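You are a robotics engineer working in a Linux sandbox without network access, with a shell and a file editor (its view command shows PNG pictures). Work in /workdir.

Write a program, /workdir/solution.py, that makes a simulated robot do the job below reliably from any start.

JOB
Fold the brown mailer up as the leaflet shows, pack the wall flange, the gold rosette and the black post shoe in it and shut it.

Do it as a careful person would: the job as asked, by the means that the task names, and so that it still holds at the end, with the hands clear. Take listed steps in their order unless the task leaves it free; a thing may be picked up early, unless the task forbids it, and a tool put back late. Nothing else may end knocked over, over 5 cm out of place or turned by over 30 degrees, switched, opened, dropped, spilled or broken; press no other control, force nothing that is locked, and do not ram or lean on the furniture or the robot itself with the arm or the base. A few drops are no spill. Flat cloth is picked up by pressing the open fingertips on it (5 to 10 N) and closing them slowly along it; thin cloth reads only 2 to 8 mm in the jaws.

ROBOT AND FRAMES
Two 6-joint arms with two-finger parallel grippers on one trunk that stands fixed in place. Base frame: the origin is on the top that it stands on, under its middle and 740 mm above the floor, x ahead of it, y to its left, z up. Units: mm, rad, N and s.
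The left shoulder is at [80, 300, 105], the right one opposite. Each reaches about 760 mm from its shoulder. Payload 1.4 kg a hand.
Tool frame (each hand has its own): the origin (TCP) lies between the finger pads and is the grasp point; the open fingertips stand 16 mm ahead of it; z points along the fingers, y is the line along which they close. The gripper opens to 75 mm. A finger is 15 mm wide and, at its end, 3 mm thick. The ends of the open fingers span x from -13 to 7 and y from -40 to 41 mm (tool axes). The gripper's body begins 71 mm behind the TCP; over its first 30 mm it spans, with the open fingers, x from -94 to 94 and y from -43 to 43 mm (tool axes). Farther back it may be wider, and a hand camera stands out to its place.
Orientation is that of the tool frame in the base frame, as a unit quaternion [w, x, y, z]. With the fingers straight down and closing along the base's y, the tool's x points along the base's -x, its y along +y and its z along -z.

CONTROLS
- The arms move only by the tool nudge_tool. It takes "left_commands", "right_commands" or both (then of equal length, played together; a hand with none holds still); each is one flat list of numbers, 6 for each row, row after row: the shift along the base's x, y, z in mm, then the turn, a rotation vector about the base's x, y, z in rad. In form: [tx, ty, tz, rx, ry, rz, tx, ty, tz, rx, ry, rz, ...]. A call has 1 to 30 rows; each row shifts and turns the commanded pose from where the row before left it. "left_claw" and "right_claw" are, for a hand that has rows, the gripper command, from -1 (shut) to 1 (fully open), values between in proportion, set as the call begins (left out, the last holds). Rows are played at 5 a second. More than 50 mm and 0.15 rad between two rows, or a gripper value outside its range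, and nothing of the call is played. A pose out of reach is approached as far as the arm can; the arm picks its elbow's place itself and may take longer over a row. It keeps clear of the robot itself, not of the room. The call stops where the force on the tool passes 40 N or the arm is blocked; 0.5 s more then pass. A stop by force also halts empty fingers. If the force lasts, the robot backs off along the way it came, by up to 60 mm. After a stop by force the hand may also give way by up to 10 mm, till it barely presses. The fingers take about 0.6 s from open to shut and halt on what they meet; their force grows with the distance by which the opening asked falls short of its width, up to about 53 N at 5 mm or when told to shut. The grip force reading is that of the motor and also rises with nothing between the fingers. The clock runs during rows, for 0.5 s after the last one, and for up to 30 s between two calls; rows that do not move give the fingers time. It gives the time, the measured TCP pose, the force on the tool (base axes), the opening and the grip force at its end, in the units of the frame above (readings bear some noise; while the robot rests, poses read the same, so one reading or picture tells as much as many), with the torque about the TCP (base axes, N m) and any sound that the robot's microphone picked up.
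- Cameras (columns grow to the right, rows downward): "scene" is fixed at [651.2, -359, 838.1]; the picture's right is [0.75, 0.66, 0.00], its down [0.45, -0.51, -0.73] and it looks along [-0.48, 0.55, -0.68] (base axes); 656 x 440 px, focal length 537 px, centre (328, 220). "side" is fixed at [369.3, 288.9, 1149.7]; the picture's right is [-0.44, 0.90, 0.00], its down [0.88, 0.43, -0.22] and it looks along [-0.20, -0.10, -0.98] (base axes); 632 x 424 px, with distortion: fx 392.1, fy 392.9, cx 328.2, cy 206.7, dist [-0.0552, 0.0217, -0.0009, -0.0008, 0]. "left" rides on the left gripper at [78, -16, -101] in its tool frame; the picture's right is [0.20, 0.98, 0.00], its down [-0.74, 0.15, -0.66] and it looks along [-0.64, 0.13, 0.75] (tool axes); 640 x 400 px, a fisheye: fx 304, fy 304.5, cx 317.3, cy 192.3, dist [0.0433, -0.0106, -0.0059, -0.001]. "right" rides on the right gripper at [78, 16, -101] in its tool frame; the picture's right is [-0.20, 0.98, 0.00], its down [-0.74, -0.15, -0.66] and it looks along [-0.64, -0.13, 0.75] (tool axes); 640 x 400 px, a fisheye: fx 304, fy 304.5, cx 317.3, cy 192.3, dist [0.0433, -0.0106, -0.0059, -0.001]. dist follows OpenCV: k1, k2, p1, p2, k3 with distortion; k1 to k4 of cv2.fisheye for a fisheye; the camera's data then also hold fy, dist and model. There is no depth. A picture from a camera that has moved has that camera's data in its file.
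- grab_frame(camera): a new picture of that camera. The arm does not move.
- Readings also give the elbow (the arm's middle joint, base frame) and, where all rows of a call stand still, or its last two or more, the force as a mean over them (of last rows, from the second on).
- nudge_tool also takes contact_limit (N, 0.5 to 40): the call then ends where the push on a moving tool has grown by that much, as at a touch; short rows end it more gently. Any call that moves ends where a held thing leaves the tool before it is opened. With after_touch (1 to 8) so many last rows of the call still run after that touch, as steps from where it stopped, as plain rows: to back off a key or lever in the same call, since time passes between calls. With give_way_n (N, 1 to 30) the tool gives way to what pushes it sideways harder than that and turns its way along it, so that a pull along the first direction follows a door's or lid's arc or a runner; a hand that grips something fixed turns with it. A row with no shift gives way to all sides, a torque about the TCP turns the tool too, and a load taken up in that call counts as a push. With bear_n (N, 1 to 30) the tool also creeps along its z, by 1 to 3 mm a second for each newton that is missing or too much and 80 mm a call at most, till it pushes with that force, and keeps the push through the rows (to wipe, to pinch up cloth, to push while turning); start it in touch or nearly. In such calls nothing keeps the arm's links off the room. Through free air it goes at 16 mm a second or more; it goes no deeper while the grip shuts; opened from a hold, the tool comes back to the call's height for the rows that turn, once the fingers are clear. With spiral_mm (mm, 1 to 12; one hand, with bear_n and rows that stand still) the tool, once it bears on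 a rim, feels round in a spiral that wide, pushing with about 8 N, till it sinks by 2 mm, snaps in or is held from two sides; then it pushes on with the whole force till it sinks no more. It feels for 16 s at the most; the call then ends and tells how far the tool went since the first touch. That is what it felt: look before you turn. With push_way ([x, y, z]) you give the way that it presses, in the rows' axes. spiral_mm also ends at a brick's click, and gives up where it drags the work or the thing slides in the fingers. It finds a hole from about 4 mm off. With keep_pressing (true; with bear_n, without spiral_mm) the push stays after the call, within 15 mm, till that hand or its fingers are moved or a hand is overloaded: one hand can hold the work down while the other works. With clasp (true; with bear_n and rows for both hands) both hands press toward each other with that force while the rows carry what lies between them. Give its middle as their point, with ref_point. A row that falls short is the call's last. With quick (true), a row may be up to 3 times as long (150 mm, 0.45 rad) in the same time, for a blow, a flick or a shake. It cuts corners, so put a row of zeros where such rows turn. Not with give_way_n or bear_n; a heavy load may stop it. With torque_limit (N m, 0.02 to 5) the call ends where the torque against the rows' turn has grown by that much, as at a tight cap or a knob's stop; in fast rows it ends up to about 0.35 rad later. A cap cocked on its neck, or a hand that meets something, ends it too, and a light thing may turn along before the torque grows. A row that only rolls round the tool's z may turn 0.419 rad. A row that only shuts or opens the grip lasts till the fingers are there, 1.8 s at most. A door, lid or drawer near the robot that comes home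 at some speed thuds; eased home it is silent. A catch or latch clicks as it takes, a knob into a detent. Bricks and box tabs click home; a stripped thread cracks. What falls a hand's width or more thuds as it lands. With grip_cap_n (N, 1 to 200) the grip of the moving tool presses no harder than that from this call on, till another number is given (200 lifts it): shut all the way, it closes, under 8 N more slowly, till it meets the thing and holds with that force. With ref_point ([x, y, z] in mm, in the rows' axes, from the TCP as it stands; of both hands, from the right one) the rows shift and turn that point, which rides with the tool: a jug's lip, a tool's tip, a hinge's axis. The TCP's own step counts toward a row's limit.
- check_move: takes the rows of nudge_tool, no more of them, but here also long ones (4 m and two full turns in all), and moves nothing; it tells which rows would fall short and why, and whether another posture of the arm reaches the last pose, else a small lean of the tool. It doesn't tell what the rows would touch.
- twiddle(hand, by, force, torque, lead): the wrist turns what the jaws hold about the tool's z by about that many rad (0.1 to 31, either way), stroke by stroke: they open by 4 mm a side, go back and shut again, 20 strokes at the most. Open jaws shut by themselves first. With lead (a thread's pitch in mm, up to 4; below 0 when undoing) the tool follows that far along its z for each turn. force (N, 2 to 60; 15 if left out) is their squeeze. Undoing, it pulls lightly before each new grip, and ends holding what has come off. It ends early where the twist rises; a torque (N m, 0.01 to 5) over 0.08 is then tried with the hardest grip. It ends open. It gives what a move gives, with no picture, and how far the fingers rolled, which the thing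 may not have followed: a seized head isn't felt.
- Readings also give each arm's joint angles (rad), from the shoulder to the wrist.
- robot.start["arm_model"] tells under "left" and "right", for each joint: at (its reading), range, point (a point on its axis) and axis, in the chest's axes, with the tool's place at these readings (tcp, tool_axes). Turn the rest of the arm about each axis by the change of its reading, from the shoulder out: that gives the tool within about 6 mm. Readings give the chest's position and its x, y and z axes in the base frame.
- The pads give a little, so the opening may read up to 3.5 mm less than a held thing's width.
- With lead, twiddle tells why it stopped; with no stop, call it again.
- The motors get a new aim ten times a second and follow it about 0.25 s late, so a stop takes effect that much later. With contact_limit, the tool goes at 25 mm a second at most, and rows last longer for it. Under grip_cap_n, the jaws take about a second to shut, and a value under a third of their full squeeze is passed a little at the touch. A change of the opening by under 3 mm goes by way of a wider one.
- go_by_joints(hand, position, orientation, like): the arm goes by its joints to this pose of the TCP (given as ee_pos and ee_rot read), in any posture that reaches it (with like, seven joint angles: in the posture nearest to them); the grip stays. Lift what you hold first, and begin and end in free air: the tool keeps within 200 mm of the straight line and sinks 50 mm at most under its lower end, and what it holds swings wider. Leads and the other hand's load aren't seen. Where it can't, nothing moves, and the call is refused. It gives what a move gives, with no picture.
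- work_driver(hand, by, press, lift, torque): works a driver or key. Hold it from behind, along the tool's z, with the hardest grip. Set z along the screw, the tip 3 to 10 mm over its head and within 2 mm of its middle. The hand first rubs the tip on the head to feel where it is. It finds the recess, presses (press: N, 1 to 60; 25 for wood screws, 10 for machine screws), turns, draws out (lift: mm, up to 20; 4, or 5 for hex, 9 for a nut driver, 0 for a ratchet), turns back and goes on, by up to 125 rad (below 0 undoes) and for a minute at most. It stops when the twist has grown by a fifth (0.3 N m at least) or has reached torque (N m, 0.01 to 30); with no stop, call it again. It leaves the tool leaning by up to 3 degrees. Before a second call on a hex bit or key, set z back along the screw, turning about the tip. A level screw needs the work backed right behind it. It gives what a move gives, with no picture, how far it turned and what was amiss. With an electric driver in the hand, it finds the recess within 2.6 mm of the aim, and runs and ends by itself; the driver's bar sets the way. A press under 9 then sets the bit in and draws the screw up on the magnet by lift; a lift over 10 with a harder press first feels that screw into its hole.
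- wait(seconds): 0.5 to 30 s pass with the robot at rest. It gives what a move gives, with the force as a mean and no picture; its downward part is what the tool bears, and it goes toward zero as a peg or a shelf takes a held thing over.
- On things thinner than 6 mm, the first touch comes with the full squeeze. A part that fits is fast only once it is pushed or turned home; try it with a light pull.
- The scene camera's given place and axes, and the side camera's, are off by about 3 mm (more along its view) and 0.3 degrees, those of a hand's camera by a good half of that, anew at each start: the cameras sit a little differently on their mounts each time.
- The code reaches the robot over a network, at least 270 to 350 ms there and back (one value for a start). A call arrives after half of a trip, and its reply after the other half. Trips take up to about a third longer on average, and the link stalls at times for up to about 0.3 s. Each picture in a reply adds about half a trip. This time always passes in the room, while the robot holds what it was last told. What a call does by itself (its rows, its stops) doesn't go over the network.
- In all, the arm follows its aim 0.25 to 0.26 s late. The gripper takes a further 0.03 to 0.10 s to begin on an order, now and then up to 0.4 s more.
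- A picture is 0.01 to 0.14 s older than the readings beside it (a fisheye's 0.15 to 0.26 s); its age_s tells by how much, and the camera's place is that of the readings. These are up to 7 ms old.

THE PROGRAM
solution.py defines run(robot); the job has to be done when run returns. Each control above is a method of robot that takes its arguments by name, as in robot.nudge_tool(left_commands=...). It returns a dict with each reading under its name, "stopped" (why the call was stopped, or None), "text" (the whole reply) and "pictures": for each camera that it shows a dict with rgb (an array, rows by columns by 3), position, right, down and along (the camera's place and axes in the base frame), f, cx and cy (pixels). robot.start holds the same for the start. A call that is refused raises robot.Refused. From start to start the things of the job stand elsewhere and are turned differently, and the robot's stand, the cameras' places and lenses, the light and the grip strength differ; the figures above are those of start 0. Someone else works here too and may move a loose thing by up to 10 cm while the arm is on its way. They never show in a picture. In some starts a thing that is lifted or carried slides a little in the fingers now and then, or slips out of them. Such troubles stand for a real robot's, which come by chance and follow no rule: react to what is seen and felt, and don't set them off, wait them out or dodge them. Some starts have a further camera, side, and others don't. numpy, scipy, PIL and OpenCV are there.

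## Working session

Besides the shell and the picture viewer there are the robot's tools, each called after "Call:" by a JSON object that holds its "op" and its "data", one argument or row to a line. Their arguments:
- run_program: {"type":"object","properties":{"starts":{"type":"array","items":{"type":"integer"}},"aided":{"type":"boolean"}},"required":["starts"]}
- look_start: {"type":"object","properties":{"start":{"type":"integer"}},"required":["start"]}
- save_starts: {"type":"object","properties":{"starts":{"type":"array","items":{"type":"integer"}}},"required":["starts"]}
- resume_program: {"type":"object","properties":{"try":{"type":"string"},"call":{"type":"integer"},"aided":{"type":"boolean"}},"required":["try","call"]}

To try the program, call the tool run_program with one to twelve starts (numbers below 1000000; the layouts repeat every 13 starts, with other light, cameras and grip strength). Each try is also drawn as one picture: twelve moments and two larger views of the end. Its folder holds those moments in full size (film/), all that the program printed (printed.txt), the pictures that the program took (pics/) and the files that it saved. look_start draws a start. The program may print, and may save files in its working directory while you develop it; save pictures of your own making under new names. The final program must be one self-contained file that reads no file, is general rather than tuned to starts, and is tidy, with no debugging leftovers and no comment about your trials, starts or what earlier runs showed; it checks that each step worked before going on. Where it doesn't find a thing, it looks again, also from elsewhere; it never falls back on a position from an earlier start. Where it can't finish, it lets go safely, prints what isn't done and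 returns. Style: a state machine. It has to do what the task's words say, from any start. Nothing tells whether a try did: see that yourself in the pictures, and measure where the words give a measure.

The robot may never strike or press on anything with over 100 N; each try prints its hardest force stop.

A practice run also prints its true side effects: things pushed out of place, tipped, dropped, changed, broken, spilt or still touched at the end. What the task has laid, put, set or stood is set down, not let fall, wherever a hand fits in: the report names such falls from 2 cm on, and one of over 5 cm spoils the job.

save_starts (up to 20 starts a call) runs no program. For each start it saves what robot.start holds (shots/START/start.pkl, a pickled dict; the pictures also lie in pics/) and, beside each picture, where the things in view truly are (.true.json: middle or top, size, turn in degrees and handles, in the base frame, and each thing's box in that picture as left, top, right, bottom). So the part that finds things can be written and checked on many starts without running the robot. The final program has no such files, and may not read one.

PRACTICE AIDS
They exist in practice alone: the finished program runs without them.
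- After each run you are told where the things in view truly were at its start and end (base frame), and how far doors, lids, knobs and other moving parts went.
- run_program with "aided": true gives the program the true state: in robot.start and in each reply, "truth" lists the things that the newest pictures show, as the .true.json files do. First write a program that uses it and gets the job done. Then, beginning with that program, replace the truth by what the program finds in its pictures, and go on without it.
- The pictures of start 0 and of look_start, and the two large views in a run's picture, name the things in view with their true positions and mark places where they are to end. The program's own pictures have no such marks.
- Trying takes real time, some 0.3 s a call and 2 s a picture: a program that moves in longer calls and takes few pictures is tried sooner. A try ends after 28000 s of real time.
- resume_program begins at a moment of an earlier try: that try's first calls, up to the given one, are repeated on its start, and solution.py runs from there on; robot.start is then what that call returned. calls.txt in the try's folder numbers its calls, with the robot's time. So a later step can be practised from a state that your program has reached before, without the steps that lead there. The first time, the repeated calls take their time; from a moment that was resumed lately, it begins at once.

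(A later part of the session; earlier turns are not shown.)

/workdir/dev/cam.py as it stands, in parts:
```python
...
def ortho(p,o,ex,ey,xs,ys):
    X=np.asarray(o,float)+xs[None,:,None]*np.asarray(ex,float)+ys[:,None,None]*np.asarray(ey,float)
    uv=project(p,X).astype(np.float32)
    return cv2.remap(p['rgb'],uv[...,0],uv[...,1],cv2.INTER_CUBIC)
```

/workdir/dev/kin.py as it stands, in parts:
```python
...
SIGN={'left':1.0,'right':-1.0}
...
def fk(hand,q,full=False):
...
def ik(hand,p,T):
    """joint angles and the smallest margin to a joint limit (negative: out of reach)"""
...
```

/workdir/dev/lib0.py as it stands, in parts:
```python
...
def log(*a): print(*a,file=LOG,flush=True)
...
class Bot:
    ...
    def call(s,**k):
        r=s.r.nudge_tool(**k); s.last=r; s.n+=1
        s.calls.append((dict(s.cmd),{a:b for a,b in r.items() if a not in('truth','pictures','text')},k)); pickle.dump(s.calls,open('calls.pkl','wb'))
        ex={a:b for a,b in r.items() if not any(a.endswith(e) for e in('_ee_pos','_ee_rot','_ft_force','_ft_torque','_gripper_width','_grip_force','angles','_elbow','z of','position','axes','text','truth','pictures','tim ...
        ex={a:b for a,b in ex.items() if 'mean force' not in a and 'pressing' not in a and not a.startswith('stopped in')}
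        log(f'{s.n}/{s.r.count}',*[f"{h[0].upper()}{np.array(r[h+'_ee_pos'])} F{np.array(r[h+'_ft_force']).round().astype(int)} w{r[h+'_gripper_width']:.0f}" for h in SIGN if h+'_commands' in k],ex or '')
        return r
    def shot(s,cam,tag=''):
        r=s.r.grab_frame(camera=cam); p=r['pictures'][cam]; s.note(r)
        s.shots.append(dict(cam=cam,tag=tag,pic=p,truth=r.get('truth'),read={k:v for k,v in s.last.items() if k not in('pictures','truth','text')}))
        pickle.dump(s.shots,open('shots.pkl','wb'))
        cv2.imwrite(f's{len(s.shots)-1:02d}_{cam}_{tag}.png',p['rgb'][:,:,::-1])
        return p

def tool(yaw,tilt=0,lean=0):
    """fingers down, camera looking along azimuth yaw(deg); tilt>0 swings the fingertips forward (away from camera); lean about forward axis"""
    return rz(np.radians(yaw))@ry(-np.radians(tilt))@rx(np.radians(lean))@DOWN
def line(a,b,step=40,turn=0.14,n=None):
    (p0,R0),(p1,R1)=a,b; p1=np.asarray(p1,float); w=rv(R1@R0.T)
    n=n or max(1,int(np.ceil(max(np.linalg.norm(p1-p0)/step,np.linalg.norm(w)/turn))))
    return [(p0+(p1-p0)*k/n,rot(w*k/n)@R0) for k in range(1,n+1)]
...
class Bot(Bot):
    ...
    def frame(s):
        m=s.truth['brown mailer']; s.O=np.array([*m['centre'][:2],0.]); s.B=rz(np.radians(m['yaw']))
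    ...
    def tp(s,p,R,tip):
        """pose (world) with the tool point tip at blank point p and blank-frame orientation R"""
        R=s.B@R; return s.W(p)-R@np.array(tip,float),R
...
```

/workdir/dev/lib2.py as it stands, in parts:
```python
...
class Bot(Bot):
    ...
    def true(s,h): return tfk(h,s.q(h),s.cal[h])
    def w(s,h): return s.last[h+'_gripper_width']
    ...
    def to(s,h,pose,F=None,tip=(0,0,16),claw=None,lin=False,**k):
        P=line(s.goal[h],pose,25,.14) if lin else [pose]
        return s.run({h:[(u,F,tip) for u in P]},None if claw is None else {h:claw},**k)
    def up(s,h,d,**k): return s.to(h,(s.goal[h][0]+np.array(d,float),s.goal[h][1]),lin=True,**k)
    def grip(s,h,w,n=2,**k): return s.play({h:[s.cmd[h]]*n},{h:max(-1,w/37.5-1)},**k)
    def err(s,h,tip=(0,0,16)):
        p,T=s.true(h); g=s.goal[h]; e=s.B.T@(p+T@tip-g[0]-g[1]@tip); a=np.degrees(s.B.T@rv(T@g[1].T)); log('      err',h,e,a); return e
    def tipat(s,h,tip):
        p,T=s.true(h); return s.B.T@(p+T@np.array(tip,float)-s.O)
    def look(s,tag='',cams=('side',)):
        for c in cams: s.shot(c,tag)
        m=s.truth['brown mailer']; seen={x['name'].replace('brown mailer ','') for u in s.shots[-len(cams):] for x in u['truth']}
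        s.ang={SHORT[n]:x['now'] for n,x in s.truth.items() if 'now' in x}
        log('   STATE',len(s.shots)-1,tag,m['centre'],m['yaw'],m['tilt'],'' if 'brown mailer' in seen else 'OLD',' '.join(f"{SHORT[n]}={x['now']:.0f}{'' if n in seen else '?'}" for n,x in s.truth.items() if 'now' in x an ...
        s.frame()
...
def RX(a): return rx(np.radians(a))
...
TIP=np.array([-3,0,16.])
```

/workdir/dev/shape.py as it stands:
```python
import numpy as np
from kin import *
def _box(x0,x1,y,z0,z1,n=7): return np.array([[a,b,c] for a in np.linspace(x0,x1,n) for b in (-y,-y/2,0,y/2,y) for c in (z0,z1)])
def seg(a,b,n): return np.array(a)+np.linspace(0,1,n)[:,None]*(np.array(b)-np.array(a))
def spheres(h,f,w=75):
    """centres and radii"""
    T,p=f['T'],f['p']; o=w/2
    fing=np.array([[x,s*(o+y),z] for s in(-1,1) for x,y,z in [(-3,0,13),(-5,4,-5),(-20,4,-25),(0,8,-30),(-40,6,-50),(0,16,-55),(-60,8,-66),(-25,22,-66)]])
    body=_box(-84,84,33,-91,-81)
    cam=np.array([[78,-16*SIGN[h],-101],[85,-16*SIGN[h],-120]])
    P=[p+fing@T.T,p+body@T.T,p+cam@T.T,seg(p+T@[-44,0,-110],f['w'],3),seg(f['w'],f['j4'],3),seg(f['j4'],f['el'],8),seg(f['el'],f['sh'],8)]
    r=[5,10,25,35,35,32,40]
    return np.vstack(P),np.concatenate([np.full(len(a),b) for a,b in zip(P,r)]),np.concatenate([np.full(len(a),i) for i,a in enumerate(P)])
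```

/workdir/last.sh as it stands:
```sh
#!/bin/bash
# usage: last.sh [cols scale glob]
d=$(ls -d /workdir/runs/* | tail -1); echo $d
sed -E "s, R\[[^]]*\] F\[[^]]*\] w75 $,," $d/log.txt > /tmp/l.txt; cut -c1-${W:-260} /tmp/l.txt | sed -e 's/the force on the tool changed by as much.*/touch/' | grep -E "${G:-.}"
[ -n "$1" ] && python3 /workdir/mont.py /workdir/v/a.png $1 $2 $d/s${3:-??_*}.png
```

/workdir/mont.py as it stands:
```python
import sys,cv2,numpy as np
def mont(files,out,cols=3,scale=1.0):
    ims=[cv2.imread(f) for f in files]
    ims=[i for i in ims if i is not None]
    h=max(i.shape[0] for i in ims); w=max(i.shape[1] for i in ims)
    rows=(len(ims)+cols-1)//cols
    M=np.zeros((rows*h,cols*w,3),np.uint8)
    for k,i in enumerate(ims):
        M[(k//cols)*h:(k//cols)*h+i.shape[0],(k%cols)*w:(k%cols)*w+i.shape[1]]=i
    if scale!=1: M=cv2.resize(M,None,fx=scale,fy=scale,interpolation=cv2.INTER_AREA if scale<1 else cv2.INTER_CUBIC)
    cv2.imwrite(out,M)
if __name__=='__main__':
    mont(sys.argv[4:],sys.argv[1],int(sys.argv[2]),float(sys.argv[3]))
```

```bash
cd /workdir; cat >> dev/lib2.py <<'E'
from shape import spheres
def clear(h,pose,w=75):
    q,m=ik(h,*pose)
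    if q is None: return -1,0,0,0
    P,r,k=spheres(h,fk(h,q,True),w); a=k<5
    pole=(np.hypot(P[:,0],P[:,1])-r-np.where(P[:,2]<90,50,20)).min()
    base=(np.hypot(np.hypot(P[a,0]-60,P[a,1]-300*SIGN[h]),np.maximum(0,P[a,2]-125))-r[a]).min()
    return m,pole,base,(P[k>0,2]-r[k>0]).min()
def worst(h,poses):
    c=np.array([clear(h,u[0] if len(u)==3 else u) for u in poses]).min(0); c[0]=np.degrees(c[0]); return c
E
cat > solution.py <<'E'
import sys; sys.path.insert(0,'/workdir/dev')
from lib2 import *
@guarded
def run(b):
    b.frame(); h=L
    T0=tool(180); X=-40
    def pose(phi,z=3,y=-57,w=75,F=None):
        t=np.array([-3,-w/2,16.])
        return b.tp([X,y,z],RX(-phi)@T0,t),F,t
    log(worst(h,[pose(a) for a in (0,25,50)]))
    b.run({h:[pose(-2.6,40)]}); b.run({h:[pose(-2.6,12)]}); b.err(h)
    b.run({h:[pose(-2.6,3,F=[0,0,-20])]},step=6); b.err(h)
    b.grip(h,66,3,grip_cap_n=25); log(b.w(h))
    b.grip(h,0,3,grip_cap_n=5); w=b.w(h); y=b.tipat(h,[-3,-w/2,16])[1]; log(w,y)
    b.run({h:[pose(a,3,y,w,[0,0,-18]) for a in np.arange(4,51,7.5)]}); b.err(h)
    b.look('held')
    b.run({h:[pose(49,4,y,w,[0,0,-8])]}); b.grip(h,75,grip_cap_n=200); b.up(h,[0,0,40]); b.look('free')
    def g(phi,r=60,F=None,dz=0,tilt=0):
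        A=RX(-(phi-90)); return b.tp(np.array([X,-56.5,1.5+dz])+A@[0,0,r],A@tool(180,tilt),TIP),F,(0,0,16)
    a=np.radians(b.ang['F']); ye=-56.5-70.5*np.cos(a)-1.5; ze=70.5*np.sin(a)
    T=RX(10)@T0; e=np.array([-3,37.5,16])
    b.run({h:[b.tp([X,ye-8,50],T,e)]}); b.run({h:[b.tp([X,ye-6,4],T,e)]},step=15); b.err(h); b.grip(h,40); b.shot(h,'astride'); b.look('astride')
    p0=b.tipat(h,TIP)
    b.run({h:line(b.goal[h],g(80,48)[0],n=6)},{h:-1},grip_cap_n=30); b.err(h); b.look('grip'); b.shot(h,'grip')
    b.grip(h,40,grip_cap_n=200); b.look('free'); b.run({h:[g(80,35)]}); b.grip(h,0,3)
    last=80
    for a in (90,105,120,135):
        b.run({h:[g(x,35,[0,0,-4]) for x in np.linspace(last,a,5)]}); b.err(h); b.look(f'held{a}',('scene',))
        last=a-25; b.run({h:[g(x,35) for x in np.linspace(a,last,4)]}); b.grip(h,40); b.look('free',('scene',)); b.grip(h,0,3)
    b.run({h:[g(x,35) for x in np.linspace(last,75,8)]}); b.look('back',('scene',));b.run({h:[g(90,35)]}); b.grip(h,60); b.look('free',('scene',))
E
```

```text
(no output)
```

Call:
{"op": "run_program", "data": {
  "starts": [1],
  "aided": true
}}

```text
start 1: the program ran to its end; ended at 65 s after 44 calls; force stops 0; side effects: none; picture: runs/020_start1/film.png
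truly, at the start (base frame, mm): brown mailer middle [143.0, 98.0, 2.0], turned 81.0 degrees; wall flange middle [67.0, 484.0, 24.0], turned 4.0 degrees; brown mailer inside top [139.0, 99.0, 3.0], turned 81.0 degrees; gold rosette middle [61.0, 569.0, 24.0], turned 4.0 degrees; black post shoe middle [55.0, 654.0, 23.0], turned 4.0 degrees; brown mailer right front ear middle [251.0, 203.0, 2.0], turned to -0.0 degrees (shut 90.0, open 0.0); brown mailer right inner wall middle [175.0, 307.0, 2.0], turned to 0.0 degrees (shut 90.0, open 0.0); brown mailer right wall top middle [169.0, 269.0, 2.0], turned to 0.0 degrees (shut 90.0, open 0.0); brown mailer right outer wall middle [163.0, 230.0, 2.0], turned to -0.0 degrees (shut 90.0, open 0.0); brown mailer front wall middle [233.0, 84.0, 2.0], turned to 0.0 degrees (shut 90.0, open 0.0); brown mailer left front ear middle [214.0, -34.0, 2.0], turned to -0.0 degrees (shut 90.0, open 0.0); brown mailer right back ear middle [71.0, 230.0, 2.0], turned to 0.0 degrees (shut 90.0, open 0.0); brown mailer left inner wall middle [111.0, -111.0, 2.0], turned to 0.0 degrees (shut 90.0, open 0.0); brown mailer left wall top middle [117.0, -73.0, 2.0], turned to 0.0 degrees (shut 90.0, open 0.0); brown mailer left outer wall middle [123.0, -34.0, 2.0], turned to -0.0 degrees (shut 90.0, open 0.0); brown mailer back wall middle [52.0, 112.0, 2.0], turned to -0.0 degrees (shut 90.0, open 0.0)
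truly, at the end (base frame, mm): brown mailer middle [103.0, 104.0, 2.0], turned 81.0 degrees; wall flange middle [67.0, 484.0, 24.0], turned 4.0 degrees; brown mailer inside top [99.0, 105.0, 3.0], turned 81.0 degrees; gold rosette middle [61.0, 569.0, 24.0], turned 4.0 degrees; black post shoe middle [55.0, 654.0, 23.0], turned 4.0 degrees; brown mailer front wall middle [191.0, 90.0, 15.0], turned to 23.2 degrees (shut 90.0, open 0.0); brown mailer left front ear middle [170.0, -29.0, 15.0], turned to 0.0 degrees (shut 90.0, open 0.0); brown mailer left outer wall middle [82.0, -28.0, 2.0], turned to 0.0 degrees (shut 90.0, open 0.0); brown mailer back wall middle [12.0, 119.0, 2.0], turned to 0.0 degrees (shut 90.0, open 0.0); brown mailer left wall top middle [75.0, -67.0, 2.0], turned to -0.0 degrees (shut 90.0, open 0.0); brown mailer right front ear middle [209.0, 208.0, 15.0], turned to 0.0 degrees (shut 90.0, open 0.0); brown mailer right outer wall middle [125.0, 236.0, 2.0], turned to 0.0 degrees (shut 90.0, open 0.0); brown mailer left inner wall middle [69.0, -104.0, 2.0], turned to -0.0 degrees (shut 90.0, open 0.0); brown mailer right back ear middle [33.0, 237.0, 2.0], turned to 0.0 degrees (shut 90.0, open 0.0); brown mailer right wall top middle [131.0, 275.0, 2.0], turned to -0.0 degrees (shut 90.0, open 0.0); brown mailer lid middle [-77.0, 134.0, 2.0], turned to 0.0 degrees (shut 90.0, open 0.0)
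truly, parts that move: brown mailer right front ear turns from 90 (shut) to 0 (open) degrees: -0 at the start, -0 to -0 on the way, 0 at the end; brown mailer right inner wall turns from 90 (shut) to 0 (open) degrees: 0 at the start, 0 to 0 on the way, 0 at the end; brown mailer right wall top turns from 90 (shut) to 0 (open) degrees: 0 at the start, 0 to 0 on the way, -0 at the end; brown mailer right outer wall turns from 90 (shut) to 0 (open) degrees: -0 at the start, -0.2 to -0 on the way, 0 at the end; brown mailer front wall turns from 90 (shut) to 0 (open) degrees: 0 at the start, 0 to 50 on the way, 23.2 at the end; brown mailer left front ear turns from 90 (shut) to 0 (open) degrees: -0 at the start, -0 to -0 on the way, 0 at the end; brown mailer right back ear turns from 90 (shut) to 0 (open) degrees: 0 at the start, 0 to 0 on the way, 0 at the end; brown mailer left inner wall turns from 90 (shut) to 0 (open) degrees: 0 at the start, 0 to 0 on the way, -0 at the end
```

```bash
cd /workdir; ./last.sh 4 0.6 '0[0-7]_*'
```

```text
/workdir/runs/020_start1
[ 34.   22.4 135.1  58.8]
1/1 L[223.2  40.3  56.1] F[ 1 -1  0] w75 
2/2 L[222.7  39.2  31.5] F[-1 -1  1] w75 
      err left [ 0.2 -0.3  2.6] [-0.4  0.2  0.2]
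3/3 L[224.3  39.7  16.8] F[-2  1 19] w75 
      err left [ 1.1 -1.9 -3. ] [-0.8 -0.7 -0.2]
4/4 L[223.4  40.2  17. ] F[-1 -2 17] w67 
67.0
5/5 L[223.4  40.2  17. ] F[ 0 -1 18] w67 
66.9 -62.001032372675866
6/6 L[190.2  43.6  38.2] F[-2 -1 21] w67 
      err left [-1.6  5.1 -1.5] [ 1.9  0.8 -0.2]
   STATE 0 held [145.0, 98.0, 2.0] 81.0 0  F=50
7/8 L[192.3  44.8  40.5] F[-4  0 11] w67 
8/9 L[193.6  44.3  42.1] F[ 0 -1  8] w74 
9/10 L[197.8  46.4  82. ] F[-1  0 -3] w74 
   STATE 1 free [145.0, 98.0, 2.0] 81.0 0  F=22
10/12 L[226.4  38.9  75.2] F[-1  2 -1] w74 
11/13 L[224.6  39.9  31.7] F[0 0 1] w74 
      err left [0.4 0.1 3.1] [-0.3  0.  -0. ]
12/14 L[224.6  40.3  30.6] F[ 1 -1  0] w40 
   STATE 3 astride [139.0, 100.0, 2.0] 81.0 0  F=22
13/17 L[192.8  44.5  66.1] F[1 0 0] w5 
      err left [-0.7 -2.5 -0.7] [-0.7 -0.1 -0.7]
   STATE 4 grip [103.0, 104.0, 3.0] 81.0 2  F=41 B=2
14/20 L[193.   44.1  66.6] F[0 0 1] w40 
   STATE 6 free [103.0, 104.0, 2.0] 81.0 0  F=23
15/22 L[151.7  49.   54.1] F[ 0 -3  0] w40 
16/23 L[151.2  49.5  54. ] F[ 0 -2  1] w0 
17/24 L[139.3  52.5  48.2] F[1 0 1] w0 
      err left [ 1.7  2.5 -6.4] [ 1.3 -0.9  0. ]
   STATE 7 held90 [103.0, 104.0, 2.0] 81.0 0  F=23
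18/26 L[165.1  49.6  49.5] F[-2  2  0] w0 
19/27 L[165.2  49.3  49.4] F[-1  1  0] w40 
   STATE 8 free [103.0, 104.0, 2.0] 81.0 0  F=23
20/29 L[164.7  49.5  49.2] F[0 0 0] w0 
21/30 L[121.4  55.8  45.7] F[ 0 -2  1] w0 
      err left [ 2.4  5.2 -6.6] [ 1.4 -1.1 -0. ]
   STATE 9 held105 [103.0, 104.0, 2.0] 81.0 0  F=23
22/32 L[150.7  48.7  53.8] F[0 2 0] w0 
23/33 L[151.   48.5  54.3] F[ 0 -1  0] w40 
   STATE 10 free [103.0, 104.0, 2.0] 81.0 0  F=23
24/35 L[150.8  48.7  54.2] F[-1 -1  1] w0 
25/36 L[108.4  58.3  40.9] F[ 1 -3  0] w0 
      err left [ 1.9  5.1 -5.6] [ 4.4 -0.5  0.4]
   STATE 11 held120 [103.0, 104.0, 2.0] 81.0 0  F=23
26/38 L[138.5  49.4  55.4] F[-1  0 -1] w0 
27/39 L[138.6  49.2  55.5] F[-1  0  0] w40 
   STATE 12 free [103.0, 104.0, 2.0] 81.0 0  F=23
28/41 L[138.5  49.2  55.6] F[-1  1 -1] w0 
29/42 L[109.4  58.6  40.6] F[1 0 0] w0 {'left hand out of reach, approached as far as the arm can': "row 7 (row 7: the arm would meet the robot's body; short by 6.0 mm and 0.087 rad)"}
STOP short [28]
   STATE 14 stop [103.0, 104.0, 2.0] 81.0 0  F=23
```

```bash
cd /workdir; python3 mont.py v/a.png 2 1.0 runs/020*/s0[25]_*.png
```

```text
(no output)
```

View /workdir/v/a.png

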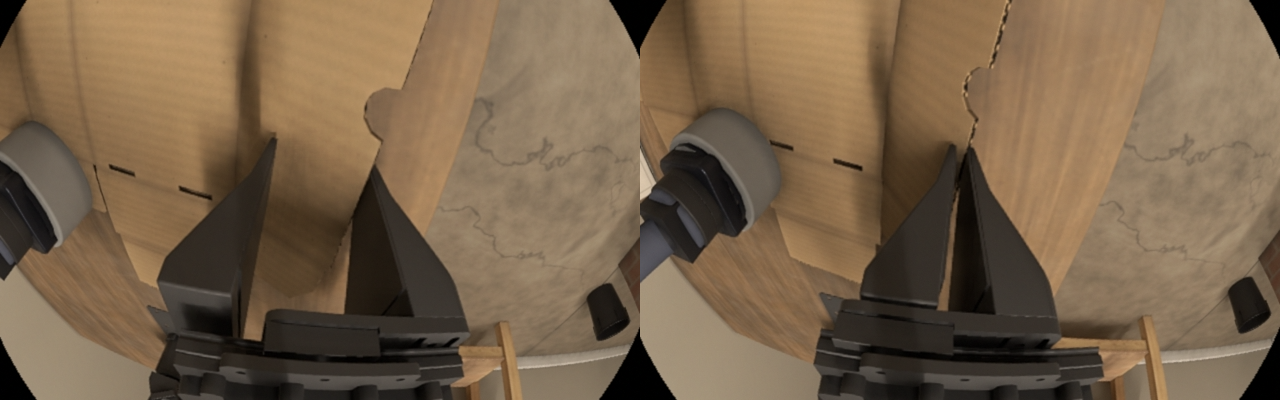

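```bash
cd /workdir; cat > solution.py <<'E'
import sys; sys.path.insert(0,'/workdir/dev')
from lib2 import *
@guarded
def run(b):
    b.look(); h=L
    T0=tool(180); X=-40
    def g(phi,r=60,F=None,dz=0,tilt=0):
        A=RX(-(phi-90)); return b.tp(np.array([X,-56.5,1.5+dz])+A@[0,0,r],A@tool(180,tilt),TIP),F,(0,0,16)
    b.grip(h,0,4); b.look('closed'); b.shot(h,'closed'); log(b.tipat(h,TIP))
    b.run({h:line(b.true(h),g(80,45)[0],n=8)}); b.err(h); b.look('grip'); b.shot(h,'grip')
    b.grip(h,40); b.look('free'); b.run({h:[g(80,35)]}); b.grip(h,0,3); b.run({h:[g(85,38)]}); b.look()
    p,T=b.goal[h]; b.to(h,(p+[165,20,0]-b.O,T),lin=True); b.run({h:[(b.goal[h][0]-[0,0,3],T)]}); b.grip(h,40);b.look('moved'); b.run({h:[g(80,35)]}); b.grip(h,0,3)
    last=80
    for a in (100,115,130,145):
        b.run({h:[g(x,35,[0,0,-4]) for x in np.linspace(last,a,5)]}); b.err(h); b.look(f'held{a}',('scene',))
        last=a-28; b.run({h:[g(x,35) for x in np.linspace(a,last,4)]}); b.grip(h,40); b.look('free',('scene',)); b.grip(h,0,3)
    b.run({h:[g(x,35) for x in np.linspace(last,70,8)]}); b.look('back',('scene',));b.run({h:[g(90,35)]}); b.grip(h,60); b.look('free',('scene',))
E
```

```text
(no output)
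```

Call:
{"op": "resume_program", "data": {
  "try": "020_start1",
  "call": 13,
  "aided": true
}}

```text
start 1: the program ran to its end; ended at 76 s after 40 calls; force stops 1, the hardest at 40 N; side effects: fittings box front is still touched; picture: runs/021_start1/film.png
truly, at the start (base frame, mm): brown mailer middle [143.0, 98.0, 2.0], turned 81.0 degrees; wall flange middle [67.0, 484.0, 24.0], turned 4.0 degrees; brown mailer inside top [139.0, 99.0, 3.0], turned 81.0 degrees; gold rosette middle [61.0, 569.0, 24.0], turned 4.0 degrees; black post shoe middle [55.0, 654.0, 23.0], turned 4.0 degrees; brown mailer right front ear middle [251.0, 203.0, 2.0], turned to -0.0 degrees (shut 90.0, open 0.0); brown mailer right inner wall middle [175.0, 307.0, 2.0], turned to 0.0 degrees (shut 90.0, open 0.0); brown mailer right wall top middle [169.0, 269.0, 2.0], turned to 0.0 degrees (shut 90.0, open 0.0); brown mailer right outer wall middle [163.0, 230.0, 2.0], turned to -0.0 degrees (shut 90.0, open 0.0); brown mailer front wall middle [233.0, 84.0, 2.0], turned to 0.0 degrees (shut 90.0, open 0.0); brown mailer left front ear middle [214.0, -34.0, 2.0], turned to -0.0 degrees (shut 90.0, open 0.0); brown mailer right back ear middle [71.0, 230.0, 2.0], turned to 0.0 degrees (shut 90.0, open 0.0); brown mailer left inner wall middle [111.0, -111.0, 2.0], turned to 0.0 degrees (shut 90.0, open 0.0); brown mailer left wall top middle [117.0, -73.0, 2.0], turned to 0.0 degrees (shut 90.0, open 0.0); brown mailer left outer wall middle [123.0, -34.0, 2.0], turned to -0.0 degrees (shut 90.0, open 0.0); brown mailer back wall middle [52.0, 112.0, 2.0], turned to -0.0 degrees (shut 90.0, open 0.0)
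truly, at the end (base frame, mm): brown mailer middle [135.0, 138.0, 2.0], turned 81.0 degrees; wall flange middle [67.0, 484.0, 24.0], turned 4.0 degrees; brown mailer inside top [131.0, 138.0, 3.0], turned 81.0 degrees; gold rosette middle [61.0, 569.0, 24.0], turned 4.0 degrees; black post shoe middle [55.0, 654.0, 23.0], turned 4.0 degrees; brown mailer front wall middle [169.0, 133.0, 29.0], turned to 128.8 degrees (shut 90.0, open 0.0); brown mailer left front ear middle [152.0, 14.0, 28.0], turned to 0.0 degrees (shut 90.0, open 0.0); brown mailer left outer wall middle [115.0, 5.0, 2.0], turned to 0.1 degrees (shut 90.0, open 0.0); brown mailer back wall middle [44.0, 152.0, 2.0], turned to -0.0 degrees (shut 90.0, open 0.0); brown mailer left wall top middle [109.0, -33.0, 2.0], turned to 0.0 degrees (shut 90.0, open 0.0); brown mailer left back ear middle [28.0, 33.0, 2.0], turned to 0.4 degrees (shut 90.0, open 0.0); brown mailer right front ear middle [188.0, 251.0, 28.0], turned to 0.0 degrees (shut 90.0, open 0.0); brown mailer left inner wall middle [103.0, -71.0, 2.0], turned to -0.0 degrees (shut 90.0, open 0.0); brown mailer right outer wall middle [156.0, 270.0, 2.0], turned to 0.0 degrees (shut 90.0, open 0.0); brown mailer right back ear middle [64.0, 270.0, 2.0], turned to 0.0 degrees (shut 90.0, open 0.0); brown mailer right wall top middle [162.0, 309.0, 2.0], turned to 0.0 degrees (shut 90.0, open 0.0)
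truly, parts that move: brown mailer right front ear turns from 90 (shut) to 0 (open) degrees: -0 at the start, -0 to -0 on the way, 0 at the end; brown mailer right inner wall turns from 90 (shut) to 0 (open) degrees: 0 at the start, 0 to 0 on the way, 0 at the end; brown mailer right wall top turns from 90 (shut) to 0 (open) degrees: 0 at the start, -0.1 to 0 on the way, 0 at the end; brown mailer right outer wall turns from 90 (shut) to 0 (open) degrees: -0 at the start, -0.1 to 0.1 on the way, 0 at the end; brown mailer front wall turns from 90 (shut) to 0 (open) degrees: 0 at the start, 0 to 128.8 on the way, 128.8 at the end; brown mailer left front ear turns from 90 (shut) to 0 (open) degrees: -0 at the start, -0 to -0 on the way, 0 at the end; brown mailer right back ear turns from 90 (shut) to 0 (open) degrees: 0 at the start, 0 to 0 on the way, 0 at the end; brown mailer left inner wall turns from 90 (shut) to 0 (open) degrees: 0 at the start, 0 to 0 on the way, -0 at the end
```

```bash
cd /workdir; ./last.sh 2 1 '0[24]_left*'
```

```text
/workdir/runs/021_start1
   STATE 0  [145.0, 98.0, 2.0] 81.0 0  F=22
1/2 L[218.3  41.5  45. ] F[-1  0  0] w25 {'stopped': 'stopped in row 1 (left hand): the force on the tool passed its limit at 40 N (the readings are from after the stop); the commanded pose is now the measured one', 'stops so far': '1, the hardest at 40 N'}
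   STATE 1 closed [121.0, 103.0, 2.0] 80.0 0  F=24
[ -38.8 -110.6   26.8]
2/5 L[184.4  42.1  53.2] F[2 0 0] w25 {'stops so far': '1, the hardest at 40 N'}
      err left [ -2.9 -14.9 -10.8] [-2.4 -0.1 -0.5]
   STATE 3 grip [99.0, 104.0, 5.0] 79.0 3  F=27 B=2
3/8 L[183.4  43.6  53.3] F[1 0 0] w40 {'stops so far': '1, the hardest at 40 N'}
   STATE 5 free [99.0, 104.0, 2.0] 79.0 0  F=24
4/10 L[152.1  46.6  43.5] F[ 2 -2  1] w40 {'stops so far': '1, the hardest at 40 N'}
5/11 L[152.3  46.5  44.3] F[0 0 0] w0 {'stops so far': '1, the hardest at 40 N'}
6/12 L[145.7  47.3  48.9] F[ 0 -1  0] w0 {'stops so far': '1, the hardest at 40 N'}
   STATE 6  [99.0, 104.0, 2.0] 79.0 0  F=24
7/14 L[213.  -36.9  49.1] F[-1  3 -1] w0 {'stops so far': '1, the hardest at 40 N'}
8/15 L[213.  -38.2  49.1] F[0 0 0] w0 {'stops so far': '1, the hardest at 40 N'}
9/16 L[213.2 -37.9  49.1] F[1 0 1] w40 {'stops so far': '1, the hardest at 40 N'}
   STATE 7 moved [99.0, 103.0, 2.0] 79.0 0  F=23
10/18 L[171.2  26.3  49.5] F[ 4 -3  2] w40 {'stops so far': '1, the hardest at 40 N'}
11/19 L[181.8  24.8  52.7] F[ 6 -3  7] w10 {'stops so far': '1, the hardest at 40 N'}
12/20 L[159.4  26.8  67.4] F[ 6 -4 13] w10 {'stops so far': '1, the hardest at 40 N'}
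      err left [-16.5 -39.9  13.8] [-9.5  2.6  0.3]
   STATE 8 held100 [98.0, 113.0, 2.0] 80.0 0  F=53
13/22 L[186.7  30.   51.5] F[ 4 -1  7] w8 {'stops so far': '1, the hardest at 40 N'}
14/23 L[176.9  41.9  44.9] F[2 0 1] w40 {'stops so far': '1, the hardest at 40 N'}
   STATE 9 free [98.0, 119.0, 2.0] 82.0 0  F=27
15/25 L[169.4  43.3  63.8] F[ 6 -3 17] w7 {'stops so far': '1, the hardest at 40 N'}
16/26 L[111.1  52.4  64.7] F[-6  2 20] w3 {'stops so far': '1, the hardest at 40 N'}
      err left [-19.   -2.2  16. ] [-1.6  4.  -1.3]
   STATE 10 held115 [119.0, 116.0, 2.0] 83.0 0  F=119
17/28 L[181.9  46.1  74.3] F[ 0  2 17] w2 {'stops so far': '1, the hardest at 40 N'}
18/29 L[172.8  60.2  47. ] F[ 0 -1  0] w40 {'stops so far': '1, the hardest at 40 N'}
   STATE 11 free [128.0, 120.0, 2.0] 82.0 0  F=68
19/31 L[169.3  62.6  48.2] F[ 0 -1  2] w2 {'stops so far': '1, the hardest at 40 N'}
20/32 L[136.   70.9  36.3] F[-2 -3  8] w2 {'stops so far': '1, the hardest at 40 N'}
      err left [-2.7 -5.  -3.7] [ 1.4 -0.1  0.6]
   STATE 12 held130 [132.0, 126.0, 2.0] 82.0 0  F=129
21/34 L[167.   73.   47.7] F[-1  2  0] w2 {'stops so far': '1, the hardest at 40 N'}
22/35 L[168.2  72.5  46.6] F[0 0 0] w40 {'stops so far': '1, the hardest at 40 N'}
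   STATE 13 free [131.0, 133.0, 2.0] 81.0 0  F=77
23/37 L[167.4  73.2  46.3] F[ 0  1 -1] w2 {'stops so far': '1, the hardest at 40 N'}
24/38 L[140.   82.5  34. ] F[1 1 6] w2 {'left hand out of reach, approached as far as the arm can': "row 7 (row 7: the arm would meet the robot's body; short by 5.0 mm and 0.07 rad)", 'stops so far': '1, the hardest at 40 N'}
STOP short [15]
   STATE 15 stop [135.0, 138.0, 2.0] 81.0 0  F=129
```

```bash
cd /workdir; sed -i "s/ and 'pressing' not in a/ and 'pressing' not in a and 'so far' not in a/" dev/lib0.py; cat > solution.py <<'E'
import sys; sys.path.insert(0,'/workdir/dev')
from lib2 import *
@guarded
def run(b):
    b.look(); h=L
    T0=tool(180); X=-40
    def g(phi,r=60,F=None,dz=0,tilt=0):
        A=RX(-(phi-90)); return b.tp(np.array([X,-56.5,1.5+dz])+A@[0,0,r],A@tool(180,tilt),TIP),F,(0,0,16)
    b.grip(h,0,5,grip_cap_n=15); b.look('closed'); b.shot(h,'closed'); log(b.tipat(h,TIP))
    b.run({h:line(b.true(h),g(80,46)[0],n=10)}); b.err(h); b.look('grip'); b.shot(h,'grip')
    b.grip(h,0,3,grip_cap_n=200); b.look('hard')
    if b.w(h)>5 or b.ang['F']<60: return
    b.run({h:[g(105,50)]}); b.run({h:[g(80,50)]})
    b.grip(h,50); b.look('free'); b.run({h:[g(80,35)]}); b.grip(h,0,3); b.run({h:[g(85,38)]}); b.look()
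    p,T=b.goal[h]; b.to(h,(p+[220,30,0]-b.O,T),lin=True); b.run({h:[(b.goal[h][0]-[0,0,3],T)]}); b.grip(h,40);b.look('moved'); b.run({h:[g(80,35)]}); b.grip(h,0,3)
    last=80
    for a,t in ((120,0),(120,0),(120,25),(150,0),(150,25)):
        n=a*.68-5
        P=[g(x,37,[0,0,-2]) for x in np.linspace(last,a,6)]; Q=[g(x,37) for x in np.linspace(a,n,6)]
        if t: b.run({h:P}); b.look(f'held{a}',('scene',)); b.r.wait(seconds=t); b.err(h); b.run({h:Q})
        else: b.run({h:P+[P[-1]]*2+Q})
        last=n; b.grip(h,40); b.look('free',('scene',)); b.r.wait(seconds=20);  b.look('free20',('scene',)); b.run({h:[g(n,37)]}); b.grip(h,0,3)
    for a in (70,50):
        b.run({h:[g(x,37) for x in np.linspace(last,a,8)]}); b.look('back',('scene',));b.run({h:[g(80,37)]}); b.grip(h,60); b.look('free',('scene',)); b.grip(h,0,3); last=80
E
```

```text
(no output)
```

Call:
{"op": "resume_program", "data": {
  "try": "020_start1",
  "call": 13,
  "aided": true
}}

```text
start 1: the program ran to its end; ended at 277 s after 72 calls; force stops 0; side effects: fittings box front is still touched; picture: runs/022_start1/film.png
truly, at the start (base frame, mm): brown mailer middle [143.0, 98.0, 2.0], turned 81.0 degrees; wall flange middle [67.0, 484.0, 24.0], turned 4.0 degrees; brown mailer inside top [139.0, 99.0, 3.0], turned 81.0 degrees; gold rosette middle [61.0, 569.0, 24.0], turned 4.0 degrees; black post shoe middle [55.0, 654.0, 23.0], turned 4.0 degrees; brown mailer right front ear middle [251.0, 203.0, 2.0], turned to -0.0 degrees (shut 90.0, open 0.0); brown mailer right inner wall middle [175.0, 307.0, 2.0], turned to 0.0 degrees (shut 90.0, open 0.0); brown mailer right wall top middle [169.0, 269.0, 2.0], turned to 0.0 degrees (shut 90.0, open 0.0); brown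 mailer right outer wall middle [163.0, 230.0, 2.0], turned to -0.0 degrees (shut 90.0, open 0.0); brown mailer front wall middle [233.0, 84.0, 2.0], turned to 0.0 degrees (shut 90.0, open 0.0); brown mailer left front ear middle [214.0, -34.0, 2.0], turned to -0.0 degrees (shut 90.0, open 0.0); brown mailer right back ear middle [71.0, 230.0, 2.0], turned to 0.0 degrees (shut 90.0, open 0.0); brown mailer left inner wall middle [111.0, -111.0, 2.0], turned to 0.0 degrees (shut 90.0, open 0.0); brown mailer left wall top middle [117.0, -73.0, 2.0], turned to 0.0 degrees (shut 90.0, open 0.0); brown mailer left outer wall middle [123.0, -34.0, 2.0], turned to -0.0 degrees (shut 90.0, open 0.0); brown mailer back wall middle [52.0, 112.0, 2.0], turned to -0.0 degrees (shut 90.0, open 0.0)
truly, at the end (base frame, mm): brown mailer middle [214.0, 22.0, 2.0], turned 82.0 degrees; wall flange middle [67.0, 484.0, 24.0], turned 4.0 degrees; brown mailer inside top [210.0, 22.0, 3.0], turned 82.0 degrees; gold rosette middle [61.0, 569.0, 24.0], turned 4.0 degrees; black post shoe middle [55.0, 654.0, 23.0], turned 4.0 degrees; brown mailer front wall middle [277.0, 13.0, 36.0], turned to 77.6 degrees (shut 90.0, open 0.0); brown mailer left front ear middle [265.0, -106.0, 34.0], turned to -9.5 degrees (shut 90.0, open 0.0); brown mailer left outer wall middle [196.0, -111.0, 2.0], turned to 0.3 degrees (shut 90.0, open 0.0); brown mailer right front ear middle [297.0, 131.0, 34.0], turned to -9.5 degrees (shut 90.0, open 0.0); brown mailer left wall top middle [191.0, -150.0, 2.0], turned to 0.0 degrees (shut 90.0, open 0.0); brown mailer back wall middle [123.0, 34.0, 2.0], turned to 0.0 degrees (shut 90.0, open 0.0); brown mailer left back ear middle [108.0, -85.0, 2.0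], turned to 0.4 degrees (shut 90.0, open 0.0); brown mailer right outer wall middle [232.0, 154.0, 2.0], turned to 0.2 degrees (shut 90.0, open 0.0); brown mailer left inner wall middle [185.0, -188.0, 2.0], turned to -0.0 degrees (shut 90.0, open 0.0); brown mailer right wall top middle [237.0, 193.0, 2.0], turned to 0.2 degrees (shut 90.0, open 0.0); brown mailer right back ear middle [140.0, 153.0, 2.0], turned to 0.9 degrees (shut 90.0, open 0.0)
truly, parts that move: brown mailer right front ear turns from 90 (shut) to 0 (open) degrees: -0 at the start, -21.8 to -0 on the way, -9.5 at the end; brown mailer right inner wall turns from 90 (shut) to 0 (open) degrees: 0 at the start, 0 to 0.1 on the way, 0.1 at the end; brown mailer right wall top turns from 90 (shut) to 0 (open) degrees: 0 at the start, -0.1 to 0.2 on the way, 0.2 at the end; brown mailer right outer wall turns from 90 (shut) to 0 (open) degrees: -0 at the start, -0.1 to 1 on the way, 0.2 at the end; brown mailer front wall turns from 90 (shut) to 0 (open) degrees: 0 at the start, 0 to 145.9 on the way, 77.6 at the end; brown mailer left front ear turns from 90 (shut) to 0 (open) degrees: -0 at the start, -21.8 to -0 on the way, -9.5 at the end; brown mailer right back ear turns from 90 (shut) to 0 (open) degrees: 0 at the start, 0 to 0.9 on the way, 0.9 at the end; brown mailer left inner wall turns from 90 (shut) to 0 (open) degrees: 0 at the start, -0.1 to 0 on the way, -0 at the end
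```

```bash
cd /workdir; ./last.sh 2 1 '0[24]_left*'
```

```text
/workdir/runs/022_start1
   STATE 0  [145.0, 98.0, 2.0] 81.0 0  F=22
1/2 L[224.   40.3  33.2] F[ 0 -1  4] w27 
   STATE 1 closed [134.0, 101.0, 2.0] 81.0 0  F=26
[ -40.6 -102.8   15.1]
2/5 L[188.6  43.6  61.7] F[ 2 -2  2] w12 
      err left [-2.5 -3.9 -3.2] [-0.2  0.4 -0.5]
   STATE 3 grip [113.0, 103.0, 4.0] 80.0 2  F=50 B=2
3/8 L[181.   47.5  67.2] F[0 0 3] w4 
   STATE 5 hard [121.0, 103.0, 2.0] 81.0 0  F=71
4/10 L[141.5  50.9  70. ] F[ 0 -4  6] w3 
5/11 L[171.3  49.4  69.6] F[-1  2  0] w3 
6/12 L[172.2  48.3  67.1] F[0 0 0] w51 
   STATE 6 free [113.0, 104.0, 2.0] 81.0 0  F=52
7/14 L[164.9  49.3  51.3] F[ 1 -1  2] w51 
8/15 L[160.8  51.2  53.1] F[0 1 1] w2 
9/16 L[156.1  50.2  54.9] F[1 0 1] w2 
   STATE 7  [112.0, 104.0, 2.0] 81.0 1  F=83
10/18 L[258.7 -20.9  57.3] F[ 0 -1  0] w2 
11/19 L[260.6 -20.3  56.5] F[0 0 1] w2 
12/20 L[263.4 -23.   55.8] F[0 0 1] w40 
   STATE 8 moved [201.0, 32.0, 2.0] 80.0 1  F=53
13/22 L[250.8 -23.4  53. ] F[0 0 0] w40 
14/23 L[243.5 -19.6  60.9] F[ 0 -1  2] w2 
15/24 L[254.9 -23.   61. ] F[ 1 -1  4] w2 
16/25 L[254.9 -22.2  56.7] F[-1  1  0] w40 
   STATE 9 free [203.0, 31.0, 2.0] 80.0 0  F=61
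   STATE 10 free20 [203.0, 31.0, 2.0] 80.0 0  F=60
17/29 L[256.  -23.9  54.9] F[ 1 -1  0] w40 
18/30 L[249.9 -20.3  60.1] F[ 0 -1  0] w2 
19/31 L[255.6 -23.8  59.8] F[ 1 -2  2] w2 
20/32 L[255.8 -23.5  59.7] F[-1  0  0] w40 
   STATE 11 free [204.0, 30.0, 2.0] 80.0 0  F=62
   STATE 12 free20 [204.0, 30.0, 2.0] 80.0 0  F=62
21/36 L[256.6 -22.8  54.7] F[-2  1  0] w40 
22/37 L[252.3 -22.3  58.5] F[-1  1  0] w2 
23/38 L[212.3 -18.8  53.9] F[-1 -1  4] w2 
   STATE 13 held120 [203.0, 31.0, 2.0] 79.0 0  F=119
      err left [-0.1  3.3  3.6] [ 0.9  0.1 -0.3]
24/41 L[255.6 -23.3  58. ] F[-2  5  1] w2 
25/42 L[257.2 -23.3  58.2] F[-1  1  1] w40 
   STATE 14 free [205.0, 31.0, 2.0] 80.0 0  F=70
   STATE 15 free20 [205.0, 31.0, 2.0] 80.0 0  F=70
26/46 L[257.6 -22.9  56.5] F[ 1 -3  0] w40 
27/47 L[255.2 -21.7  55.9] F[0 0 1] w2 
28/48 L[238.5 -22.6  58.2] F[-2  3  0] w2 
29/49 L[238.6 -23.1  57.5] F[-1  1  0] w40 
   STATE 16 free [206.0, 30.0, 2.0] 80.0 0  F=80 LFe=-1 RFe=-1
   STATE 17 free20 [206.0, 30.0, 2.0] 80.0 0  F=80
30/53 L[239.9 -23.2  56.9] F[0 1 0] w40 
31/54 L[240.  -24.1  58.1] F[-1  1  1] w2 
32/55 L[197.2 -15.7  41.8] F[-2 -2  9] w3 
   STATE 18 held150 [209.0, 28.0, 6.0] 79.0 5  F=142 LFe=-10 RFe=-10 B=5
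      err left [-2.8 -0.2 12.9] [ 1.2  1.1 -0.2]
33/58 L[239.9 -24.1  58.1] F[-2 -1  2] w2 
34/59 L[239.8 -23.8  58. ] F[0 1 0] w40 
   STATE 19 free [207.0, 29.0, 2.0] 80.0 0  F=87 LFe=-10 RFe=-10
   STATE 20 free20 [207.0, 29.0, 2.0] 80.0 0  F=87 LFe=-10 RFe=-10
35/63 L[240.7 -23.5  56.6] F[-1  3 -1] w40 
36/64 L[239.8 -23.8  57. ] F[-1  0  0] w2 
37/65 L[271.8 -31.6  55.1] F[-4  6  1] w2 
   STATE 21 back [215.0, 20.0, 3.0] 82.0 1  F=72 LFe=-10 RFe=-10
38/67 L[265.9 -31.2  55.3] F[ 3 -3  2] w2 
39/68 L[265.8 -31.9  53.3] F[ 2 -1  0] w60 
   STATE 22 free [213.0, 22.0, 2.0] 82.0 0  F=77 LFe=-10 RFe=-10
40/70 L[264.7 -31.4  53.5] F[ 0  0 -1] w2 
STOP ('unreach', 'left', array([294.4, -26.8,  44.5])) [24]
   STATE 24 stop [214.0, 22.0, 2.0] 82.0 0  F=78 LFe=-10 RFe=-10
```

```bash
cd /workdir; cat > solution.py <<'E'
import sys; sys.path.insert(0,'/workdir/dev')
from lib2 import *
@guarded
def run(b):
    b.frame(); A=np.array
    b.to(L,(A([250,250,110.]),tool(-90,35)))
    for T,w in ((tool(0),75),(tool(0),0),(tool(90),75),(tool(90),0)):
        b.to(R,(A([270,-110,60.]),T),claw=w/37.5-1); b.grip(R,w); b.last=b.r.wait(seconds=.5); b.shot(L,str(w))
        S=b.shots[-1]; p=dict(S['pic']); pr,Rr=b.pose(L); pt,Rt=b.true(L); D=Rt@Rr.T
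        p['position']=pt+D@(p['position']-pr)
        for k in('right','down','along'): p[k]=D@A(p[k])
        o,Tt=b.true(R); view=Tt.T@(o-p['position']); ax=0 if abs(view[1])>abs(view[0]) else 1
        im=ortho(p,o+(Tt[:,0]*-30 if ax else 0),Tt[:,ax],Tt[:,2],np.arange(-150,150,.6),np.arange(-260,30,.6))[:,:,::-1].copy()
        im=(255*(im/255.)**.55).astype(np.uint8)
        for v in range(-150,150,50): cv2.line(im,(int((v+150)/.6),0),(int((v+150)/.6),999),(0,255,0),1)
        for v in range(-250,30,50): cv2.line(im,(0,int((v+260)/.6)),(999,int((v+260)/.6)),(0,255,0),1)
        cv2.imwrite(f'o{len(b.shots)}.png',im); log(view,ax)
E
```

```text
(no output)
```

Call:
{"op": "run_program", "data": {
  "starts": [12],
  "aided": true
}}

```text
start 12: the program ran to its end; ended at 27 s after 17 calls; force stops 0; side effects: none; picture: runs/023_start12/film.png
truly, at the start (base frame, mm): brown mailer middle [132.0, -75.0, 2.0], turned -97.0 degrees; wall flange middle [171.0, -455.0, 24.0], turned -122.0 degrees; brown mailer inside top [136.0, -76.0, 3.0], turned -97.0 degrees; gold rosette middle [243.0, -500.0, 24.0], turned -122.0 degrees; black post shoe middle [315.0, -545.0, 23.0], turned -122.0 degrees; order board middle [243.0, -500.0, 8.0], turned -122.0 degrees; brown mailer left lid wing middle [326.0, 16.0, 2.0], turned to 0.0 degrees (shut 90.0, open 0.0); brown mailer left inner wall middle [157.0, 134.0, 2.0], turned to 0.0 degrees (shut 90.0, open 0.0); brown mailer left back ear middle [236.0, 33.0, 2.0], turned to 0.0 degrees (shut 90.0, open 0.0); brown mailer left wall top middle [152.0, 96.0, 2.0], turned to 0.0 degrees (shut 90.0, open 0.0); brown mailer left outer wall middle [148.0, 58.0, 2.0], turned to -0.0 degrees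 (shut 90.0, open 0.0); brown mailer right inner wall middle [108.0, -285.0, 2.0], turned to 0.0 degrees (shut 90.0, open 0.0); brown mailer right wall top middle [112.0, -247.0, 2.0], turned to 0.0 degrees (shut 90.0, open 0.0); brown mailer lid middle [314.0, -97.0, 2.0], turned to -0.0 degrees (shut 90.0, open 0.0); brown mailer tuck flap middle [400.0, -107.0, 2.0], turned to -0.0 degrees (shut 90.0, open 0.0); leaflet middle [540.0, -106.0, 133.0], turned -89.0 degrees
truly, at the end (base frame, mm): brown mailer middle [132.0, -75.0, 2.0], turned -97.0 degrees; wall flange middle [171.0, -455.0, 24.0], turned -122.0 degrees; brown mailer inside top [136.0, -76.0, 3.0], turned -97.0 degrees; gold rosette middle [243.0, -500.0, 24.0], turned -122.0 degrees; black post shoe middle [315.0, -545.0, 23.0], turned -122.0 degrees; brown mailer lid middle [314.0, -97.0, 2.0], turned to -0.0 degrees (shut 90.0, open 0.0); brown mailer back wall middle [224.0, -86.0, 2.0], turned to -0.0 degrees (shut 90.0, open 0.0); brown mailer right lid wing middle [300.0, -209.0, 2.0], turned to 0.0 degrees (shut 90.0, open 0.0); brown mailer right back ear middle [208.0, -205.0, 2.0], turned to 0.0 degrees (shut 90.0, open 0.0); brown mailer tuck flap middle [400.0, -107.0, 2.0], turned to -0.0 degrees (shut 90.0, open 0.0); brown mailer left lid wing middle [326.0, 16.0, 2.0], turned to 0.0 degrees (shut 90.0, open 0.0); brown mailer left back ear middle [236.0, 33.0, 2.0], turned to 0.0 degrees (shut 90.0, open 0.0); brown mailer left inner wall middle [157.0, 134.0, 2.0], turned to 0.0 degrees (shut 90.0, open 0.0); brown mailer right outer wall middle [117.0, -209.0, 2.0], turned to -0.0 degrees (shut 90.0, open 0.0); brown mailer left wall top middle [152.0, 96.0, 2.0], turned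 to 0.0 degrees (shut 90.0, open 0.0); brown mailer left outer wall middle [148.0, 58.0, 2.0], turned to -0.0 degrees (shut 90.0, open 0.0)
truly, parts that move: brown mailer left lid wing turns from 90 (shut) to 0 (open) degrees: 0 at the start, 0 to 0 on the way, 0 at the end; brown mailer left inner wall turns from 90 (shut) to 0 (open) degrees: 0 at the start, 0 to 0 on the way, 0 at the end; brown mailer left back ear turns from 90 (shut) to 0 (open) degrees: 0 at the start, 0 to 0 on the way, 0 at the end; brown mailer left wall top turns from 90 (shut) to 0 (open) degrees: 0 at the start, 0 to 0 on the way, 0 at the end; brown mailer left outer wall turns from 90 (shut) to 0 (open) degrees: -0 at the start, -0 to -0 on the way, -0 at the end; brown mailer right inner wall turns from 90 (shut) to 0 (open) degrees: 0 at the start, 0 to 0 on the way, 0 at the end; brown mailer right wall top turns from 90 (shut) to 0 (open) degrees: 0 at the start, 0 to 0 on the way, 0 at the end; brown mailer lid turns from 90 (shut) to 0 (open) degrees: -0 at the start, -0 to -0 on the way, -0 at the end
```

```bash
cd /workdir; ./last.sh; d=$(ls -d runs/* | tail -1); python3 mont.py v/a.png 4 0.95 $d/o?.png
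```

```text
/workdir/runs/023_start12
1/1 L[251.6 249.9 111.5] F[2 0 1] w75 
2/2
3/3
[ -32.7 -480.5   91.2] 0
4/6 R[ 269.5 -111.2   63. ] F[2 2 0] w0 
5/7 R[ 268.9 -110.6   63.1] F[-1  1 -1] w0 
[ -33.5 -480.6   91. ] 0
6/10 R[ 272.6 -110.1   60.4] F[2 1 0] w74 
7/11 R[ 272.6 -110.3   60.5] F[ 1  0 -1] w74 
[481.4 -38.2  88.9] 1
8/14 R[ 273.1 -110.6   60.5] F[0 1 0] w0 
9/15 R[ 273.1 -110.6   60.5] F[0 0 0] w0 
[481.5 -38.1  90.2] 1
```

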